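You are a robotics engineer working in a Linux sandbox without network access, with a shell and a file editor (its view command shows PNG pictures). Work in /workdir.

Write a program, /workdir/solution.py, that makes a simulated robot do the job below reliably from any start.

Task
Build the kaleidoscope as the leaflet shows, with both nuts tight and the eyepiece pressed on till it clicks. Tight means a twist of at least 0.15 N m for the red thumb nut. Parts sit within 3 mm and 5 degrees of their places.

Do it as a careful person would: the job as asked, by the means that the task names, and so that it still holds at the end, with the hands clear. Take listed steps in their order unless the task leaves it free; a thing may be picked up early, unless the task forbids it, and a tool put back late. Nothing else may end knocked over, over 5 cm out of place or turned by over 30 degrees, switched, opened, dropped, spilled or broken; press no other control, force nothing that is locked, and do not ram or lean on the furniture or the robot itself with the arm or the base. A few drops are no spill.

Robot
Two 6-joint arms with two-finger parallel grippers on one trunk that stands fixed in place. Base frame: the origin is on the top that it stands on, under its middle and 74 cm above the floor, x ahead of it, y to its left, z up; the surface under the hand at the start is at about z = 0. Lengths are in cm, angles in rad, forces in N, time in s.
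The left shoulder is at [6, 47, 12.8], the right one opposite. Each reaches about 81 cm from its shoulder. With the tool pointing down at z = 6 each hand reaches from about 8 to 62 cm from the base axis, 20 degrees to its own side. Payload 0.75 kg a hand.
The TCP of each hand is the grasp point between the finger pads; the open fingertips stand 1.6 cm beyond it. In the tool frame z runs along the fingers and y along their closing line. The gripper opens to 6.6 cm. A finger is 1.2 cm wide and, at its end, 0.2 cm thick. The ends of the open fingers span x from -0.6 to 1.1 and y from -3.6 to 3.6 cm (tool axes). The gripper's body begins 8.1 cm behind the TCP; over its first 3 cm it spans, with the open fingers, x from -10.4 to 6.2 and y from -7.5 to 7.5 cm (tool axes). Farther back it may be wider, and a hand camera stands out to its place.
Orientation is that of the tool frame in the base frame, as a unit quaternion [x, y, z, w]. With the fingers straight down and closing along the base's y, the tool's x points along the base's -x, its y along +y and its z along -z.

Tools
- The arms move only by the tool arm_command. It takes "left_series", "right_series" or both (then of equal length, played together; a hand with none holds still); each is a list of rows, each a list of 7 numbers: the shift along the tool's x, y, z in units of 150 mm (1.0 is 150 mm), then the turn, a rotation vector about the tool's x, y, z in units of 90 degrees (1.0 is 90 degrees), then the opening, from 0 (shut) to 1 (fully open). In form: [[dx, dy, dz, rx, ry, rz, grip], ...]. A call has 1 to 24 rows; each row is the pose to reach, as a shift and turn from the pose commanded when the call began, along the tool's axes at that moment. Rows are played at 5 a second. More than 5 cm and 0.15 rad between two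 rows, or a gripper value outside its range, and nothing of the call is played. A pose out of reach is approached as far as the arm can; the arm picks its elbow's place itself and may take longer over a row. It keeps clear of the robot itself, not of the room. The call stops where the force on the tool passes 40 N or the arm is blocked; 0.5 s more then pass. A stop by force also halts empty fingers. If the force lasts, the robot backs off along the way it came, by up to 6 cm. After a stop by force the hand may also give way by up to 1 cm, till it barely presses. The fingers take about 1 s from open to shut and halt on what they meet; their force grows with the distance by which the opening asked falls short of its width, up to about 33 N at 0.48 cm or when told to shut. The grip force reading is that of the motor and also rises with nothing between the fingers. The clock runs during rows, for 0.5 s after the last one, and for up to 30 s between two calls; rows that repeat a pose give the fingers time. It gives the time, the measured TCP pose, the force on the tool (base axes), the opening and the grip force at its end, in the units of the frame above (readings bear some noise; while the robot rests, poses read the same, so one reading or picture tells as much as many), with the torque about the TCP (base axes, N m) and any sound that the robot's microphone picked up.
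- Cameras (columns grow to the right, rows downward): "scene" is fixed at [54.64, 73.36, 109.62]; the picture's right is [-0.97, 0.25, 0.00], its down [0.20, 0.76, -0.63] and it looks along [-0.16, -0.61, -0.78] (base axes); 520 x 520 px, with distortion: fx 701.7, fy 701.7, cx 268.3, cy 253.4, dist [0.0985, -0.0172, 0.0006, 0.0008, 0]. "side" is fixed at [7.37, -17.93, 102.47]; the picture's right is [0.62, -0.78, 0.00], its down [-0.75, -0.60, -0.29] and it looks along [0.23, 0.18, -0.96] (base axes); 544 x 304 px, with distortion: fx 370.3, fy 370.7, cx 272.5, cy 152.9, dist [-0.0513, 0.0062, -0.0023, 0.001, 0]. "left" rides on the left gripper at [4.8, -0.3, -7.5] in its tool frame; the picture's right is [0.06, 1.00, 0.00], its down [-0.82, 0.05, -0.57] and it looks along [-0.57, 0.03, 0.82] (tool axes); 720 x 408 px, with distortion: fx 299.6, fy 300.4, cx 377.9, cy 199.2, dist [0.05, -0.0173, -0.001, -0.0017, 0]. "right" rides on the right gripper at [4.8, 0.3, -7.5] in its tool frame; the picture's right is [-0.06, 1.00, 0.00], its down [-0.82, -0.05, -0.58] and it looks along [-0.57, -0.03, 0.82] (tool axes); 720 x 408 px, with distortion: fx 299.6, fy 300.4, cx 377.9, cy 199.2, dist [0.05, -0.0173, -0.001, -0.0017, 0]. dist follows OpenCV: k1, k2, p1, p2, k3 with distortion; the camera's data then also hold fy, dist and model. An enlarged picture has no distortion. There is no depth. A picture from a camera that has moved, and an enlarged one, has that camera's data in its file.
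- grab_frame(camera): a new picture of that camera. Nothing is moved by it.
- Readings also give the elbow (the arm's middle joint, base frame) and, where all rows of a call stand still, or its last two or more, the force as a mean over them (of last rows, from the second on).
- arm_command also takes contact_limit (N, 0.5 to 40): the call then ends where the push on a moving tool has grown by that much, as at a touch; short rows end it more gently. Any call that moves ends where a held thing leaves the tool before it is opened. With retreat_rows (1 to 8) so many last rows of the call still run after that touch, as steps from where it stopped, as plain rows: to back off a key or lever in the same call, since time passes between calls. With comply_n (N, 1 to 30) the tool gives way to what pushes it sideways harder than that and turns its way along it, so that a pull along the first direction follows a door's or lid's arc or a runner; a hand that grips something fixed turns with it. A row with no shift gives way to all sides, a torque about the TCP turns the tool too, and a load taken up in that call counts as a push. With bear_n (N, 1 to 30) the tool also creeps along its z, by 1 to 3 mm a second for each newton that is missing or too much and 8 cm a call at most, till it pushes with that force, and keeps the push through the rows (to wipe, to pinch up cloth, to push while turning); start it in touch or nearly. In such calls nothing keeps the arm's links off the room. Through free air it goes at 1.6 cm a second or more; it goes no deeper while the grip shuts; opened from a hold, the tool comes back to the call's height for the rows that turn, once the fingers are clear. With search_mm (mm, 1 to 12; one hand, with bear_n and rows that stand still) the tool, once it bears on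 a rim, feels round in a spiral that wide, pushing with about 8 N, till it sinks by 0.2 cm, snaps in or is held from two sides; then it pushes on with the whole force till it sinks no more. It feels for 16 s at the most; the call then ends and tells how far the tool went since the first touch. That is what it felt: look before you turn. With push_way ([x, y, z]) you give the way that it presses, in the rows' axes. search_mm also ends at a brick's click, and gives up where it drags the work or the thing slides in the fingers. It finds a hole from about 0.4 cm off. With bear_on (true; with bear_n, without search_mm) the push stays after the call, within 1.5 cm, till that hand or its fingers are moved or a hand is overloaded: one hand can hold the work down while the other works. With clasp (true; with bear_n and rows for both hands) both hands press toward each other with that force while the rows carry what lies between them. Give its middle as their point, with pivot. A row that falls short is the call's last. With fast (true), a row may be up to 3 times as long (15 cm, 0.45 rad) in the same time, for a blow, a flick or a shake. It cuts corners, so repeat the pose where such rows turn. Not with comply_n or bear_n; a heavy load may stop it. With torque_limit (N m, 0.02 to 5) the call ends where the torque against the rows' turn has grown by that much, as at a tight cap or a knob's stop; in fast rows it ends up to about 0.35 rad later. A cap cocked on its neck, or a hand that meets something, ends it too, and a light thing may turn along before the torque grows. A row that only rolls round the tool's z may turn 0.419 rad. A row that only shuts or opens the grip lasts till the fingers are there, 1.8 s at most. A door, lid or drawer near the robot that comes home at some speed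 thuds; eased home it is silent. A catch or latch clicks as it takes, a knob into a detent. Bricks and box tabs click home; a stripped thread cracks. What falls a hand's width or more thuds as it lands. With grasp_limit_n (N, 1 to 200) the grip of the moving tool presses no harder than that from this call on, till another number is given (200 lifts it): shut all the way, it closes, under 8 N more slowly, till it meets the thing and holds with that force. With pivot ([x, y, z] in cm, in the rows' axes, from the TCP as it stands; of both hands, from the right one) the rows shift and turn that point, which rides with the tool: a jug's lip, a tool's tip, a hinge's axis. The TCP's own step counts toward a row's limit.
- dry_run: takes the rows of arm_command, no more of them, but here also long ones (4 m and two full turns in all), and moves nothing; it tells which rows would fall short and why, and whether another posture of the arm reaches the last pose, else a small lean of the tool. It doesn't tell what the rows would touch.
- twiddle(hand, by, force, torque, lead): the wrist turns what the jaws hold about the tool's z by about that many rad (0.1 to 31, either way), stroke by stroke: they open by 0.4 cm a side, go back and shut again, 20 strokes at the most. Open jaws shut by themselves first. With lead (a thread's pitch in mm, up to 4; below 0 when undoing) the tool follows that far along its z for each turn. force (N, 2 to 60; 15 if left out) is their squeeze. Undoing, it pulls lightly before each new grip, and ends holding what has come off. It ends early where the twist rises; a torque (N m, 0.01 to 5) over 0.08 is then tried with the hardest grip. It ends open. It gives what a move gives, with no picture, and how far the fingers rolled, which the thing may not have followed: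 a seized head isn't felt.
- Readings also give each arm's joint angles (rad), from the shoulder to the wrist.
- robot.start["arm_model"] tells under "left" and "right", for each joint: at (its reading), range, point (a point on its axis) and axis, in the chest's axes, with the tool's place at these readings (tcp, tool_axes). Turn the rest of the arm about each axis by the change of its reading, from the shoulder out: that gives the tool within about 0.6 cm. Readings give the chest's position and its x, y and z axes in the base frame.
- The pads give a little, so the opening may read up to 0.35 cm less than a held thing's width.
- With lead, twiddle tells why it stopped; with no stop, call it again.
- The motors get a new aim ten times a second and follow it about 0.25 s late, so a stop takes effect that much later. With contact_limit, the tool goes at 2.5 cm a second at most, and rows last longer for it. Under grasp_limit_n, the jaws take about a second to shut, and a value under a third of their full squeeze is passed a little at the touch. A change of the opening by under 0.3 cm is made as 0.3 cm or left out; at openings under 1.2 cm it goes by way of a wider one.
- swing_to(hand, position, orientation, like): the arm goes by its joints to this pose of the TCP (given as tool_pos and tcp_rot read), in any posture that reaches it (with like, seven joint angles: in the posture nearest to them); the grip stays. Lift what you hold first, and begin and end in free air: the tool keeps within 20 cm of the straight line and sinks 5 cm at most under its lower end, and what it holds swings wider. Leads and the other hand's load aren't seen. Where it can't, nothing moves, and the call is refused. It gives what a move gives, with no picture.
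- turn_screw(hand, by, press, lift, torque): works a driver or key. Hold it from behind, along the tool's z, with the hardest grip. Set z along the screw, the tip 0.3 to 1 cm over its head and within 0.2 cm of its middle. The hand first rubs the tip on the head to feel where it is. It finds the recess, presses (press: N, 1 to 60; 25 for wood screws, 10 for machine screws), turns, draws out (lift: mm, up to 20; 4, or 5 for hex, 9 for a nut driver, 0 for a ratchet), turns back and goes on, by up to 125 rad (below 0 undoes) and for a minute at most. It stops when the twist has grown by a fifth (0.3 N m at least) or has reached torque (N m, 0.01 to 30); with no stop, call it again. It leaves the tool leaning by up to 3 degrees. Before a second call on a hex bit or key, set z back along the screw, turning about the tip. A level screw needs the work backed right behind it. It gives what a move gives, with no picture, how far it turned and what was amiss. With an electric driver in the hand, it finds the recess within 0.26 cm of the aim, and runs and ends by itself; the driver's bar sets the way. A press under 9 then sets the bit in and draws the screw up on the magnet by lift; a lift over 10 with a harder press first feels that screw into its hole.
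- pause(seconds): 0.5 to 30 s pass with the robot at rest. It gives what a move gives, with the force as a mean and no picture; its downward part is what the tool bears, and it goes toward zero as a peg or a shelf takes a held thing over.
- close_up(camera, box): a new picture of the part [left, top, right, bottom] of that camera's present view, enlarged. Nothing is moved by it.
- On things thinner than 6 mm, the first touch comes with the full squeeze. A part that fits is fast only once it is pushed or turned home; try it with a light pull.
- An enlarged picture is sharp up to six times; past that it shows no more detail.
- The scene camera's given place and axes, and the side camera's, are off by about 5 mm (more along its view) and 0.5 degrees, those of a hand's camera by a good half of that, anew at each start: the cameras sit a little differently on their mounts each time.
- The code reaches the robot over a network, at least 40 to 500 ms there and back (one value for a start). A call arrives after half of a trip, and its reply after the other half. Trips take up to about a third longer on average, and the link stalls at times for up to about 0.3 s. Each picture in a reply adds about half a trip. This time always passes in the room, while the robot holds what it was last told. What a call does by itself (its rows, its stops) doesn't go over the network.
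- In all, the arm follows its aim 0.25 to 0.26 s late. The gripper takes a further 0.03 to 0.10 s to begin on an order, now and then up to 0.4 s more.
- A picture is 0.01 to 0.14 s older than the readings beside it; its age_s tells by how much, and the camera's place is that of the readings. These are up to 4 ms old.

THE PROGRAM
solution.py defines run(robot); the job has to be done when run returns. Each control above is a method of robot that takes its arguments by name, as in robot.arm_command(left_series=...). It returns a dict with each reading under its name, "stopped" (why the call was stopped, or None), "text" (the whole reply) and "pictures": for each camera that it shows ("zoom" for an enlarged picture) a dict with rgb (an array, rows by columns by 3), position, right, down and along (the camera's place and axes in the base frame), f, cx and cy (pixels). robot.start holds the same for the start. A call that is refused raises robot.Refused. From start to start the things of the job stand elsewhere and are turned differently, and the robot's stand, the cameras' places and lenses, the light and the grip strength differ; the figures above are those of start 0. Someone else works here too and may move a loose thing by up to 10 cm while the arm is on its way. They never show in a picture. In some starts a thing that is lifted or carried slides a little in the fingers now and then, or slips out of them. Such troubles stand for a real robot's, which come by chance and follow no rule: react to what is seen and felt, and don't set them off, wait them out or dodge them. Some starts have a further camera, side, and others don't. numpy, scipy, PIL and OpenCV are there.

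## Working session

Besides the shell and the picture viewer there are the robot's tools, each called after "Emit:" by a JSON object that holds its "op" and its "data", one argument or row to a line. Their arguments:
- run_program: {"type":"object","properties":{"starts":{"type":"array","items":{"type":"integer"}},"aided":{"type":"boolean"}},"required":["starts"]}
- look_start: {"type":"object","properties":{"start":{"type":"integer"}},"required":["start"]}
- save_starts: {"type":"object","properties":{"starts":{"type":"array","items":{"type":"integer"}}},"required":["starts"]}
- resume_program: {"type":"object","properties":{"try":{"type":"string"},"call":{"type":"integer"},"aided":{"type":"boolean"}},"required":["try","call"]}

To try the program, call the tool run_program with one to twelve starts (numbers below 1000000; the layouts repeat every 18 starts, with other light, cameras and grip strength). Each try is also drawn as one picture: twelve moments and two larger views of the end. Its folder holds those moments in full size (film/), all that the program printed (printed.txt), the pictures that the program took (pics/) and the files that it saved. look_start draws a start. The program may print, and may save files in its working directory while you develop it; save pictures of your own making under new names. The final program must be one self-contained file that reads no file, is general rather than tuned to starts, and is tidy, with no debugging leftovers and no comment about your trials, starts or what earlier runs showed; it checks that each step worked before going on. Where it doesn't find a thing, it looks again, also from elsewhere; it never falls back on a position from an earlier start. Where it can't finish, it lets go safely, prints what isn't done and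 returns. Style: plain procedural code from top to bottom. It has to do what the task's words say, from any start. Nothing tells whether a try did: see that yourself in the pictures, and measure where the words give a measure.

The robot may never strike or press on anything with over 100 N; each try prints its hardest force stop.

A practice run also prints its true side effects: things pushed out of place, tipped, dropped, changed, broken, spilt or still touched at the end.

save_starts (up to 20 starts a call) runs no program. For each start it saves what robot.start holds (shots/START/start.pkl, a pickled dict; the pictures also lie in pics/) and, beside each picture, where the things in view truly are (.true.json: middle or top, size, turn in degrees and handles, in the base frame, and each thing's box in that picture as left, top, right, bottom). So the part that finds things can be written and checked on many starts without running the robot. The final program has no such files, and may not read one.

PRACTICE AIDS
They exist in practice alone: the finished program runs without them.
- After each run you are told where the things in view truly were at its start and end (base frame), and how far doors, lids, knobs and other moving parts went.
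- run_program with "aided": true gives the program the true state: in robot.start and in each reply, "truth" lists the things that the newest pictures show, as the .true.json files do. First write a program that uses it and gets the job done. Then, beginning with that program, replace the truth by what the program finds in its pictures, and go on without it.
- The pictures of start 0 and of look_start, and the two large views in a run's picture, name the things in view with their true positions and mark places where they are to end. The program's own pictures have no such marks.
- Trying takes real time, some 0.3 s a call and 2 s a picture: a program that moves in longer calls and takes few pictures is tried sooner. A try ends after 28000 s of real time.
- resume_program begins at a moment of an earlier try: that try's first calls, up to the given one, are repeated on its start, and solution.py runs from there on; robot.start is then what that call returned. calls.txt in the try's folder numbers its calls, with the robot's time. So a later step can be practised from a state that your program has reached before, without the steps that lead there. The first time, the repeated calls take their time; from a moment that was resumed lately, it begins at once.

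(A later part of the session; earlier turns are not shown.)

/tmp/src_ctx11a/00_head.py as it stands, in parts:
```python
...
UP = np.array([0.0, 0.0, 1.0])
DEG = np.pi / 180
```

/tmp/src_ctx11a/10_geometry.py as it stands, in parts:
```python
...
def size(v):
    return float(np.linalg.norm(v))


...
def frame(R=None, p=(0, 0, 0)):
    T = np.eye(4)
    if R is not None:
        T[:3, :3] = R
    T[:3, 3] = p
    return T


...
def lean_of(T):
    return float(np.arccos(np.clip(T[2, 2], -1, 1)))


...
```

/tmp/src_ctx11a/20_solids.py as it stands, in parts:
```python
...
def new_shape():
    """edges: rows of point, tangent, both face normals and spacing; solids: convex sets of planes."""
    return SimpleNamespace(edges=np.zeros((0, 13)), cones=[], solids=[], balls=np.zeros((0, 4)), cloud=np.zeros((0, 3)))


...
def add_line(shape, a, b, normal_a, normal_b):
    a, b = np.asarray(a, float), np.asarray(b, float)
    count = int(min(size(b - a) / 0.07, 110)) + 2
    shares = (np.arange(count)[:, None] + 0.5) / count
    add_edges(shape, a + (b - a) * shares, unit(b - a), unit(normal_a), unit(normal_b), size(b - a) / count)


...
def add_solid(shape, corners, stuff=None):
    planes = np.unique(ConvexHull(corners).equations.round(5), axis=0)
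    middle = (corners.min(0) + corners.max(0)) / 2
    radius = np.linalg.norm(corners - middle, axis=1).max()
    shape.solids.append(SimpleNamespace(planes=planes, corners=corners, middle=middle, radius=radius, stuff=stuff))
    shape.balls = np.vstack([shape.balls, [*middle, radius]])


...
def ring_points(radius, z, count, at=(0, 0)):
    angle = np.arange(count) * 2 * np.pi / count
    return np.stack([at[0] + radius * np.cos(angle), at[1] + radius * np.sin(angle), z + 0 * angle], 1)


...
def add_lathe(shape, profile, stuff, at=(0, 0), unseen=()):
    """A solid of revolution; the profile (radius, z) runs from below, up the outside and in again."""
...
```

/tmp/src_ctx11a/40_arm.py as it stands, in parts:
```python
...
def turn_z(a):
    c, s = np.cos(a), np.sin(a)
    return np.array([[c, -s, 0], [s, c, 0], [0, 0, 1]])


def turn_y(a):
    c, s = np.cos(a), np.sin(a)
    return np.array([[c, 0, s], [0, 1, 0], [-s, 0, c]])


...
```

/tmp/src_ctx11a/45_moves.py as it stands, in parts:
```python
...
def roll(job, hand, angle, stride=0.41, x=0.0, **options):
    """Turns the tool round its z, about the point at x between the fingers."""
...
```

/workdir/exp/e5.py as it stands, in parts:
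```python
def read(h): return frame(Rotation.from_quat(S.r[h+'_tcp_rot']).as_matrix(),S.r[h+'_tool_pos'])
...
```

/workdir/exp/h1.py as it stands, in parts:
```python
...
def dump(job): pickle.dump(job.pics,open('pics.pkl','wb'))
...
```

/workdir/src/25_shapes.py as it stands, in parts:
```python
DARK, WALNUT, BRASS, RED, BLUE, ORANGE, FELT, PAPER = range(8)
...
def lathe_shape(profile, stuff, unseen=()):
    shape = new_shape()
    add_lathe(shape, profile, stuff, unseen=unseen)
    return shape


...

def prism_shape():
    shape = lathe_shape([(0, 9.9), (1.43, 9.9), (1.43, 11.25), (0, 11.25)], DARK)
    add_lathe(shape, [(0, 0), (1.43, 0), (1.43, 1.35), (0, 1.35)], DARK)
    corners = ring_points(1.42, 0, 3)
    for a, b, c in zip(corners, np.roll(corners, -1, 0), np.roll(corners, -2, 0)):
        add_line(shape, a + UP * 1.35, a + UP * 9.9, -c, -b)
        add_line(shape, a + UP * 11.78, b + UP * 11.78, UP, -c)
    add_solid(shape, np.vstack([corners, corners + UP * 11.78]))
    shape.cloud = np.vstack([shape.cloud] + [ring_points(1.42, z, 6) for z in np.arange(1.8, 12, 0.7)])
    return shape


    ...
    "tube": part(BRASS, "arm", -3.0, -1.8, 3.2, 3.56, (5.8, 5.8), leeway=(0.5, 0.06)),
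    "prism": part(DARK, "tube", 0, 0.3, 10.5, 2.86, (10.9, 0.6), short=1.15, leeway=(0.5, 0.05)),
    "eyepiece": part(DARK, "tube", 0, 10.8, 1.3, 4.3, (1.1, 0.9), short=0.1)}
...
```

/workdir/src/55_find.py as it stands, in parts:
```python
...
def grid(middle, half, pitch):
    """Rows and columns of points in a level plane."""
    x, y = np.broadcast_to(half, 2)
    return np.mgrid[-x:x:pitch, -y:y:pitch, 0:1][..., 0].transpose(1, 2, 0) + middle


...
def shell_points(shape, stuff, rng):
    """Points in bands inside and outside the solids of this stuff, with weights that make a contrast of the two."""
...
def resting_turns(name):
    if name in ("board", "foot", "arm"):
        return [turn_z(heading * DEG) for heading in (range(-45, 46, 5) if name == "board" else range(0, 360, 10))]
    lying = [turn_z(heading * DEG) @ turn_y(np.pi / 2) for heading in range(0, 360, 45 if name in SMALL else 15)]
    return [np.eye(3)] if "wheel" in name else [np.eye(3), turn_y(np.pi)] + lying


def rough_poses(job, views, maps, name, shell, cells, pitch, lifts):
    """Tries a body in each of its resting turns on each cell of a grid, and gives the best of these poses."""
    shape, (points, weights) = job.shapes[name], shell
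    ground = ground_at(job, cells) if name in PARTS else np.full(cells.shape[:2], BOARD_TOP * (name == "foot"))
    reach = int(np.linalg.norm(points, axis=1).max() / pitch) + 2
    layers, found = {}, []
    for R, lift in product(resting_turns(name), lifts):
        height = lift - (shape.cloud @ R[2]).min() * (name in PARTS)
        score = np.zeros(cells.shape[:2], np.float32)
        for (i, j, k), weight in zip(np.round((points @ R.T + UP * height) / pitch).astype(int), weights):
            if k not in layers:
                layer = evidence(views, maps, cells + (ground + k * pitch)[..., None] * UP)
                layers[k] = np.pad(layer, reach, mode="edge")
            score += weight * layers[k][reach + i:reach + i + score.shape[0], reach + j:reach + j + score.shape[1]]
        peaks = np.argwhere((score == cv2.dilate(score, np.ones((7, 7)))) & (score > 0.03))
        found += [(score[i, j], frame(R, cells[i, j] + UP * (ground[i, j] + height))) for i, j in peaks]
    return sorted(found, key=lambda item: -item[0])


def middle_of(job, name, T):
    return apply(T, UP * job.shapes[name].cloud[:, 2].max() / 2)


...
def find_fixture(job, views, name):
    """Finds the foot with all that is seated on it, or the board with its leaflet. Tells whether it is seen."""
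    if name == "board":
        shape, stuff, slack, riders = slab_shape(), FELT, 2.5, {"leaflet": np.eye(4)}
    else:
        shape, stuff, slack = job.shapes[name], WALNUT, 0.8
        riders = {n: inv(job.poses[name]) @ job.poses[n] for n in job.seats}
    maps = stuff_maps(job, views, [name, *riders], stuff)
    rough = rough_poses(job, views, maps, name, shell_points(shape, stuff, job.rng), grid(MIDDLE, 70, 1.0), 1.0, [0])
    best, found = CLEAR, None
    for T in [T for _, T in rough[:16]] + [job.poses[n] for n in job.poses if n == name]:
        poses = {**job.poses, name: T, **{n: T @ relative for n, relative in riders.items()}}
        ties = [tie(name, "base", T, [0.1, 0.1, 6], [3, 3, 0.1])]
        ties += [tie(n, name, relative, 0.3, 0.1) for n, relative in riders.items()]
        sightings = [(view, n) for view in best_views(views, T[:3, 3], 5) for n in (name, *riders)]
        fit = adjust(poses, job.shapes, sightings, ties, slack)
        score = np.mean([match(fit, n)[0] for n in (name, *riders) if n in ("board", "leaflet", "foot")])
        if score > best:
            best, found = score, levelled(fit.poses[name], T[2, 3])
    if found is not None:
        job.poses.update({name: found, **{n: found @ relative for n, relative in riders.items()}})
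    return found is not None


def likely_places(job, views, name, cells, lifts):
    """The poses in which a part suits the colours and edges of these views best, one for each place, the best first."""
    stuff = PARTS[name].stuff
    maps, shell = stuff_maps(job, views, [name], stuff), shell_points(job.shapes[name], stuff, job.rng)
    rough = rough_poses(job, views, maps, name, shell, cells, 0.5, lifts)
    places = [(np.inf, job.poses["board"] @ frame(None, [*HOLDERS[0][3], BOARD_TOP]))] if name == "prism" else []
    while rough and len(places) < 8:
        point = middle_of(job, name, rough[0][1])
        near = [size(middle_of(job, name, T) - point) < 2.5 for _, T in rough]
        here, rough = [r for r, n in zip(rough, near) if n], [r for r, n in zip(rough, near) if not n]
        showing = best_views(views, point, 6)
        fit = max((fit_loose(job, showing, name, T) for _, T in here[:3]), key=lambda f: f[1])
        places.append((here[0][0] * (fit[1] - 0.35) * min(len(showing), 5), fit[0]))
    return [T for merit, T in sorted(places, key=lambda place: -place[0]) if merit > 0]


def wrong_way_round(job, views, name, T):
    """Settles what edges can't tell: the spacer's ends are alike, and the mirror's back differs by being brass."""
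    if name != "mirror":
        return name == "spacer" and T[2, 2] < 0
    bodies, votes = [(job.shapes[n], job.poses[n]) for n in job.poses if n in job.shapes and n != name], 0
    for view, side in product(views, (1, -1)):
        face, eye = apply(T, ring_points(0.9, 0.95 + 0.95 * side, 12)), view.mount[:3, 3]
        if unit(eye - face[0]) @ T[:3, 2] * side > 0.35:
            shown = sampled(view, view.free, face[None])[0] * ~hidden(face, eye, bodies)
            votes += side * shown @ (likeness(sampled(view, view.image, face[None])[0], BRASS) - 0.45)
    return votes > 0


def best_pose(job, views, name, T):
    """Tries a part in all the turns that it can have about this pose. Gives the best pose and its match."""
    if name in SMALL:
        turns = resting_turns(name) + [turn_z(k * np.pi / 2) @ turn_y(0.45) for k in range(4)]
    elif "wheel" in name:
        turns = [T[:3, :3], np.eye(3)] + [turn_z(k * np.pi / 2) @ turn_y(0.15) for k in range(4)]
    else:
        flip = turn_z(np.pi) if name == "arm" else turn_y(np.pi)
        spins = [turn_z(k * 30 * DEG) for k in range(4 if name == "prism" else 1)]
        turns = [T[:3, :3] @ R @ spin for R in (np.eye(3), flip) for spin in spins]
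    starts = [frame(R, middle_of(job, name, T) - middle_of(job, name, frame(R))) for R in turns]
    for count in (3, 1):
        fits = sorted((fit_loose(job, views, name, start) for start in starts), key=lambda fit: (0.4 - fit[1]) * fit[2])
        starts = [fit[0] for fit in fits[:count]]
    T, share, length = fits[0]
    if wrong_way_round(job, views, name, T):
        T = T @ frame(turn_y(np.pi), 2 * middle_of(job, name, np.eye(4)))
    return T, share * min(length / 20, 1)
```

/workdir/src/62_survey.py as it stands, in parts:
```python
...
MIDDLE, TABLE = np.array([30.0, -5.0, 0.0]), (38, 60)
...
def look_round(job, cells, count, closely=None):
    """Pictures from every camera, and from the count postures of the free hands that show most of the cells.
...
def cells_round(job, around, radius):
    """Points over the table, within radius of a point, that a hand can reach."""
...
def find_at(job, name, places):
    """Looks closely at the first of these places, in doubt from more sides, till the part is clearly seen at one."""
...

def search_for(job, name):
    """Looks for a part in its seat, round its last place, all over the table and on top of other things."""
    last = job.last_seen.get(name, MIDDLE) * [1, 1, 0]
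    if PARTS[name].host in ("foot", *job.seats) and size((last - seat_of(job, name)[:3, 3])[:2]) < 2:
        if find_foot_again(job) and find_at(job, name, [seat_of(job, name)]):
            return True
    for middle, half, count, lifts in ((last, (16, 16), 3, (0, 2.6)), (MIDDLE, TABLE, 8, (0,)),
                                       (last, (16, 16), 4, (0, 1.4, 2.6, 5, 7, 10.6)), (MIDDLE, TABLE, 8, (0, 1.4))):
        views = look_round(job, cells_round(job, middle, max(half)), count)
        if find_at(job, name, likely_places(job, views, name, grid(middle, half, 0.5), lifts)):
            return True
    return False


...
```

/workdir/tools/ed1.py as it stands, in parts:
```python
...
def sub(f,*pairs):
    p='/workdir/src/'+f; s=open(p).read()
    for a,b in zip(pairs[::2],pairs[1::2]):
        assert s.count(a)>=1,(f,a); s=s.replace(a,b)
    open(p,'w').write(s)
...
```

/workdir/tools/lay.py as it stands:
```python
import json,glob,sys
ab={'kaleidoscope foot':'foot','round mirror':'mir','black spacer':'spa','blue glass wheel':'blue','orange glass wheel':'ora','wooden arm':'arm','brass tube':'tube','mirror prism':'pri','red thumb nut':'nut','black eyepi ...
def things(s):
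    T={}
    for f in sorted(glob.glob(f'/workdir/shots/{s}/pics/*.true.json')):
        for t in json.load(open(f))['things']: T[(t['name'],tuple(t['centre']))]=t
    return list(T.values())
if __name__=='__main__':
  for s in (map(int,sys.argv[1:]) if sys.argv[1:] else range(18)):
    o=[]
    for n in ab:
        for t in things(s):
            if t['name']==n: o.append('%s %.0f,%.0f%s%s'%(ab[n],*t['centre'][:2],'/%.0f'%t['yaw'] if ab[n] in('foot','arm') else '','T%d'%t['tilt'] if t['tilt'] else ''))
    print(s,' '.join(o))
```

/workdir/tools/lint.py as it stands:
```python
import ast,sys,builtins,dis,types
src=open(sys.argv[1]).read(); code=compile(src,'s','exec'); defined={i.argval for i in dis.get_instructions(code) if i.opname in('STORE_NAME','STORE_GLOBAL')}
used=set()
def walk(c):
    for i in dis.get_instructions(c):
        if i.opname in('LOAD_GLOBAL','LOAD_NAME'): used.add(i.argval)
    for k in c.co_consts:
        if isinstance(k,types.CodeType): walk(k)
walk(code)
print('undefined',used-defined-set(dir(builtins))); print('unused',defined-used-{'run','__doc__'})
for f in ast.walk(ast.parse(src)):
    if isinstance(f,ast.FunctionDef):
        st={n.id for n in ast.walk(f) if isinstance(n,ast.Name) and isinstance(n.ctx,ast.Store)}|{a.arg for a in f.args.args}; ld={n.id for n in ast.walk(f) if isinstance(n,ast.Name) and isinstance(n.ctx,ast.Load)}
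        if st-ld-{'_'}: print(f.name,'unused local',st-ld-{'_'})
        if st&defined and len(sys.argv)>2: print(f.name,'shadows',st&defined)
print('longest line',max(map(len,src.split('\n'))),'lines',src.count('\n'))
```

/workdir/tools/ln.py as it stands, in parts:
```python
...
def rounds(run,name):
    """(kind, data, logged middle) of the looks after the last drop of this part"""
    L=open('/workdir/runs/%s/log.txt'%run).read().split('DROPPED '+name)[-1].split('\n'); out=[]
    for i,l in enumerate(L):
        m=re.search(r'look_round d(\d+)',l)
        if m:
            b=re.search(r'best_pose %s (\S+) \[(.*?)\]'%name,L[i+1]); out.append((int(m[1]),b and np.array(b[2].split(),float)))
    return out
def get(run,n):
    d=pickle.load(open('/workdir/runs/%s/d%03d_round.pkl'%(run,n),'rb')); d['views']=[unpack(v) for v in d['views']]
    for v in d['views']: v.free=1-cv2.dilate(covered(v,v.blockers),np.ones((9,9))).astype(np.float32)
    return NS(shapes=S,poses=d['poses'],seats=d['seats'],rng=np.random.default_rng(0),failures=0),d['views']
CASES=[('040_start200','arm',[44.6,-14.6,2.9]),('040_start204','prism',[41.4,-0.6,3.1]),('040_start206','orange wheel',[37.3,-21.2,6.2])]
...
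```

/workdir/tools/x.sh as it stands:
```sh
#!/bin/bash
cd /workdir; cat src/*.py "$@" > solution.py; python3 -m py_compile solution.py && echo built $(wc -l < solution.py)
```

```bash
cd /workdir && cat > /tmp/e.py <<'EOF'
import glob,os
from ed1 import sub
def where(s): return [os.path.basename(f) for f in sorted(glob.glob('/workdir/src/*.py')) if s in open(f).read()][0]
sub(where('def prism_shape'),
'''    shape = lathe_shape([(0, 9.9), (1.43, 9.9), (1.43, 11.25), (0, 11.25)], DARK)
    add_lathe(shape, [(0, 0), (1.43, 0), (1.43, 1.35), (0, 1.35)], DARK)
    corners = ring_points(1.42, 0, 3)
    for a, b, c in zip(corners, np.roll(corners, -1, 0), np.roll(corners, -2, 0)):
        add_line(shape, a + UP * 1.35, a + UP * 9.9, -c, -b)
        add_line(shape, a + UP * 11.78, b + UP * 11.78, UP, -c)
    add_solid(shape, np.vstack([corners, corners + UP * 11.78]))
    shape.cloud = np.vstack([shape.cloud] + [ring_points(1.42, z, 6) for z in np.arange(1.8, 12, 0.7)])
''','''    shape, corners = new_shape(), ring_points(1.42, 0, 3)
    for z in (0.6, 9.88):
        add_lathe(shape, [(0, z), (1.43, z), (1.43, z + 1.35), (0, z + 1.35)], DARK)
    for a, b, c in zip(corners, np.roll(corners, -1, 0), np.roll(corners, -2, 0)):
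        add_line(shape, a, b, -UP, -c)
        add_line(shape, a + UP * 1.95, a + UP * 9.88, -c, -b)
        add_line(shape, a + UP * 11.8, b + UP * 11.8, UP, -c)
    add_solid(shape, np.vstack([corners, corners + UP * 11.8]))
    shape.cloud = np.vstack([shape.cloud] + [ring_points(1.42, z, 6) for z in np.linspace(0, 11.8, 18)])
''','(10.9, 0.6)','(10.9, 0.9)')
sub(where('def best_pose'),
'''    """Settles what edges can't tell: the spacer's ends are alike, and the mirror's back differs by being brass."""
    if name != "mirror":
        return name == "spacer" and T[2, 2] < 0
''','''    """What edges can't tell: the top of spacer and prism is the higher end, and the mirror's back is the brass one."""
    if name != "mirror":
        return name in ("spacer", "prism") and T[2, 2] < 0
''',
'''        T = T @ frame(turn_y(np.pi), 2 * middle_of''','''        T = T @ frame(np.diag([1, -1, -1]), 2 * middle_of''',
'''def rough_poses(job, views, maps, name, shell, cells, pitch, lifts):
    """Tries a body in each of its resting turns on each cell of a grid, and gives the best of these poses."""
''','''def leaning_turns(name):
    return [turn_z(heading * DEG) @ turn_y(tilt * DEG) @ turn_z(quarter * np.pi / 2) for heading in range(0, 360, 15)
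            for tilt in (18, 36, 54, 72) for quarter in range(4 if name == "arm" else 1)]


def rough_poses(job, views, maps, name, shell, cells, pitch, rests):
    """Tries a body on each cell of a grid, in each of the rests (turn, lift over the ground); gives the best poses."""
''','for R, lift in product(resting_turns(name), lifts):','for R, lift in rests:',
'''    rough = rough_poses(job, views, maps, name, shell_points(shape, stuff, job.rng), grid(MIDDLE, 70, 1.0), 1.0, [0])
''','''    shell, rests = shell_points(shape, stuff, job.rng), product(resting_turns(name), [0])
    rough = rough_poses(job, views, maps, name, shell, grid(MIDDLE, 70, 1.0), 1.0, rests)
''',
'def likely_places(job, views, name, cells, lifts):','def likely_places(job, views, name, cells, lifts, leaning=False):',
'''    rough = rough_poses(job, views, maps, name, shell, cells, 0.5, lifts)
''','''    rests = product(resting_turns(name) + leaning_turns(name) * leaning, lifts)
    rough = rough_poses(job, views, maps, name, shell, cells, 0.5, rests)
''')
sub(where('def search_for'),
'''    """Looks for a part in its seat, round its last place, all over the table and on top of other things."""''',
'''    """Looks for a part in its seat, round its last place, all over the table, and on or against other things."""''',
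'''    for middle, half, count, lifts in ((last, (16, 16), 3, (0, 2.6)), (MIDDLE, TABLE, 8, (0,)),
                                       (last, (16, 16), 4, (0, 1.4, 2.6, 5, 7, 10.6)), (MIDDLE, TABLE, 8, (0, 1.4))):
        views = look_round(job, cells_round(job, middle, max(half)), count)
        if find_at(job, name, likely_places(job, views, name, grid(middle, half, 0.5), lifts)):
''','''    near, all_over = (last, (16, 16)), (MIDDLE, TABLE)
    for (middle, half), count, *rests in ((near, 3, (0, 2.6)), (near, 4, (0, 1.2), True), (all_over, 8, (0,)),
                                          (near, 4, (0, 1.4, 2.6, 5, 7, 10.6)), (near, 6, (0, 1.2, 2.6), True),
                                          (all_over, 8, (0, 1.4))):
        views = look_round(job, cells_round(job, middle, max(half)), count)
        if find_at(job, name, likely_places(job, views, name, grid(middle, half, 0.5), *rests)):
''')
EOF
cd tools && PYTHONPATH=/workdir/tools ../py /tmp/e.py; cd ..; cat > tools/ln3.py <<'EOF'
from ln import *
for run,name,p in CASES:
    R=rounds(run,name); wide=[n for n,m in R if m is None]
    for n in (wide[0],wide[2]) if len(wide)>2 else wide[:1]:
        job,V=get(run,n); job.poses.pop(name,None); t=time.time()
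        for leaning in (False,True):
            P=likely_places(job,V,name,grid(np.array([p[0]+3,p[1]-2,0]),(16,16),0.5),(0,1.2),leaning)
            print(run,name,n,len(V),leaning,'%.0fs'%(time.time()-t),[(middle_of(job,name,T).round(1).tolist(),round(lean_of(T)/DEG)) for T in P[:2]],flush=True)
        k=[k for k,m in R if m is not None and size((m-p)[:2])<4][0]; j2,V2=get(run,k); j2.poses.pop(name,None)
        T,s=best_pose(j2,V2,name,P[0]); print('    close %.2f'%s,middle_of(job,name,T),round(lean_of(T)/DEG),'true',p)
        if s>.62: pickle.dump((j2.poses,j2.seats,T),open('/tmp/ln_%s.pkl'%run,'wb'))
EOF
./py tools/ln3.py; head -c 1500 tools/p1.py; ls shots | head -30 | tr '\n' ' '
```

```text
040_start200 arm 50 7 False 2s [([44.3, -14.8, 2.8], 16), ([41.6, -11.5, 2.0], 5)]
040_start200 arm 50 7 True 5s [([44.5, -14.8, 3.0], 31), ([44.7, -14.2, 5.1], 32)]
    close 0.86 [ 44.516 -14.792   2.97 ] 31 true [44.6, -14.6, 2.9]
040_start200 arm 62 12 False 2s [([44.3, -14.8, 2.7], 15), ([41.7, -11.4, 1.6], 4)]
040_start200 arm 62 12 True 5s [([44.4, -14.8, 3.1], 30), ([45.0, -11.6, 1.6], 13)]
    close 0.86 [ 44.516 -14.792   2.971] 31 true [44.6, -14.6, 2.9]
040_start204 prism 75 7 False 2s [([40.9, 4.0, 6.9], 0), ([40.6, 0.8, 2.3], 86)]
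040_start204 prism 75 7 True 4s [([40.9, 4.0, 6.9], 0), ([40.6, 0.3, 1.9], 91)]
    close 0.39 [40.909  3.858  7.491] 3 true [41.4, -0.6, 3.1]
040_start204 prism 87 8 False 2s [([40.9, 4.0, 6.9], 0), ([41.1, -0.6, 2.3], 92)]
040_start204 prism 87 8 True 4s [([40.9, 4.0, 6.9], 0), ([40.6, -1.6, 3.7], 92)]
    close 0.39 [40.909  3.858  7.491] 3 true [41.4, -0.6, 3.1]
040_start206 orange wheel 30 7 False 1s [([37.0, -17.8, 1.5], 7), ([36.6, -8.5, 3.4], 8)]
040_start206 orange wheel 30 7 True 3s [([36.6, -20.8, 6.1], 57), ([36.8, -18.6, 3.7], 21)]
    close 0.85 [ 36.586 -20.834   6.227] 57 true [37.3, -21.2, 6.2]
040_start206 orange wheel 41 8 False 1s [([36.9, -18.0, 2.4], 7), ([38.3, -11.9, 2.0], 5)]
040_start206 orange wheel 41 8 True 3s [([36.6, -20.8, 6.2], 57), ([36.7, -18.3, 3.3], 16)]
    close 0.86 [ 36.59  -20.829   6.194] 57 true [37.3, -21.2, 6.2]
from dev import *
from lay import things
load(globals(),'00','10','20','25','30','40','45','50','55','60','62','70')
TRUE={'spacer':'black spacer','mirror':'round mirror','blue wheel':'blue glass wheel','orange wheel':'orange glass wheel','arm':'wooden arm','tube':'brass tube','prism':'mirror prism','axle nut':'red thumb nut','post nut':'red thumb nut','eyepiece':'black eyepiece'}
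def fake(k):
    s=pickle.load(open(f'shots/{k}/start.pkl','rb')); th=things(k)
    job=SimpleNamespace(arms={h:new_arm(s,h) for h in HANDS},poses={'base':np.eye(4)},shapes=all_shapes(),seats={},clicked=False,mounts={},failures=0,rng=np.random.default_rng(0))
    take_readings(job,s)
    g=lambda n:[t for t in th if n in t['name']]
    b=g('board')[0]; job.poses['board']=job.poses['leaflet']=frame(turn_z((b['yaw']+90)*DEG),[*b['centre'][:2],0]); f=g('foot')[0]; job.poses['foot']=frame(turn_z(f['yaw']*DEG),[*f['centre'][:2],1])
    for n,tn in TRUE.items():
        t=g(tn)[n=='post nut']; H=job.shapes[n].cloud[:,2].max()
        job.poses[n]=frame(turn_z(t['yaw']*DEG)@turn_y(t['tilt']*DEG),t['centre'])@frame(None,[0,0,-H/2])
    for h,arm in job.arms.items():
        job.mounts[h]=arm.read_mount; T=looking_pose(job,h,job.poses['foot'][:3,3]+UP*7,(-80 if h=='left' else 80)*DEG,33*DEG,44); set_reading(job,h,T)
    return job
if __name__=='__main__':
  for k in map(int,sys.argv[1:]):
    job=fake(k); o=[]; t0=time.time()
    for n in PARTS:
        s=n+':'
        for hop in range(4):
            m=plan0 1 10 11 115 12 13 14 15 16 17 2 3 4 5 6 7 8 9 
```

```bash
cd /workdir && tools/x.sh && ./py tools/lint.py solution.py s; wc -l solution.py; md5sum solution.py; ls src tools exp | head -200
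```

```text
built 2029
undefined set()
unused set()
longest line 120 lines 2029
2029 solution.py
9a557af01b383682e5c725139b035399  solution.py
exp:
e10.py
e11.py
e12.py
e13.py
e14.py
e15.py
e2.py
e3.py
e30.py
e31.py
e32.py
e33.py
e34.py
e4.py
e40.py
e41.py
e42.py
e5.py
e6.py
e7.py
e8.py
e9.py
final_v1.py.txt
h1.py
h2.py
h3.py
lib0.py
stub.py

src:
00_head.py
10_geometry.py
20_solids.py
25_shapes.py
30_vision.py
40_arm.py
45_moves.py
50_look.py
55_find.py
60_plan.py
62_survey.py
70_work.py
80_run.py

tools:
ay.py
ay2.py
bp.py
dev.py
ed1.py
ev.sh
fl.py
fl2.py
fl3.py
fl4.py
geocal.py
lay.py
lint.py
ln.py
ln2.py
ln3.py
mk.sh
mont.py
mp.py
mp2.py
p1.py
rp.py
sv.py
sv2.py
tr.py
x.sh
ctx11: plain build v1 md5 4e1765c7 -> unaided 900-911
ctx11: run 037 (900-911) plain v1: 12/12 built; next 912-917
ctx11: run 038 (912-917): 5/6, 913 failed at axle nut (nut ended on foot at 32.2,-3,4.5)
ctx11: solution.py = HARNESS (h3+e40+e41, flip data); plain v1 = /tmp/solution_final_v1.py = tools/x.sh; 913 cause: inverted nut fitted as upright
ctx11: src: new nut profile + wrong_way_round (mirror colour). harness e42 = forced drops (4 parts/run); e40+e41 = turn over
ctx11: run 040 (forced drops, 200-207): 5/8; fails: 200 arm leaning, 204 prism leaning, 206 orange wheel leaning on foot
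```

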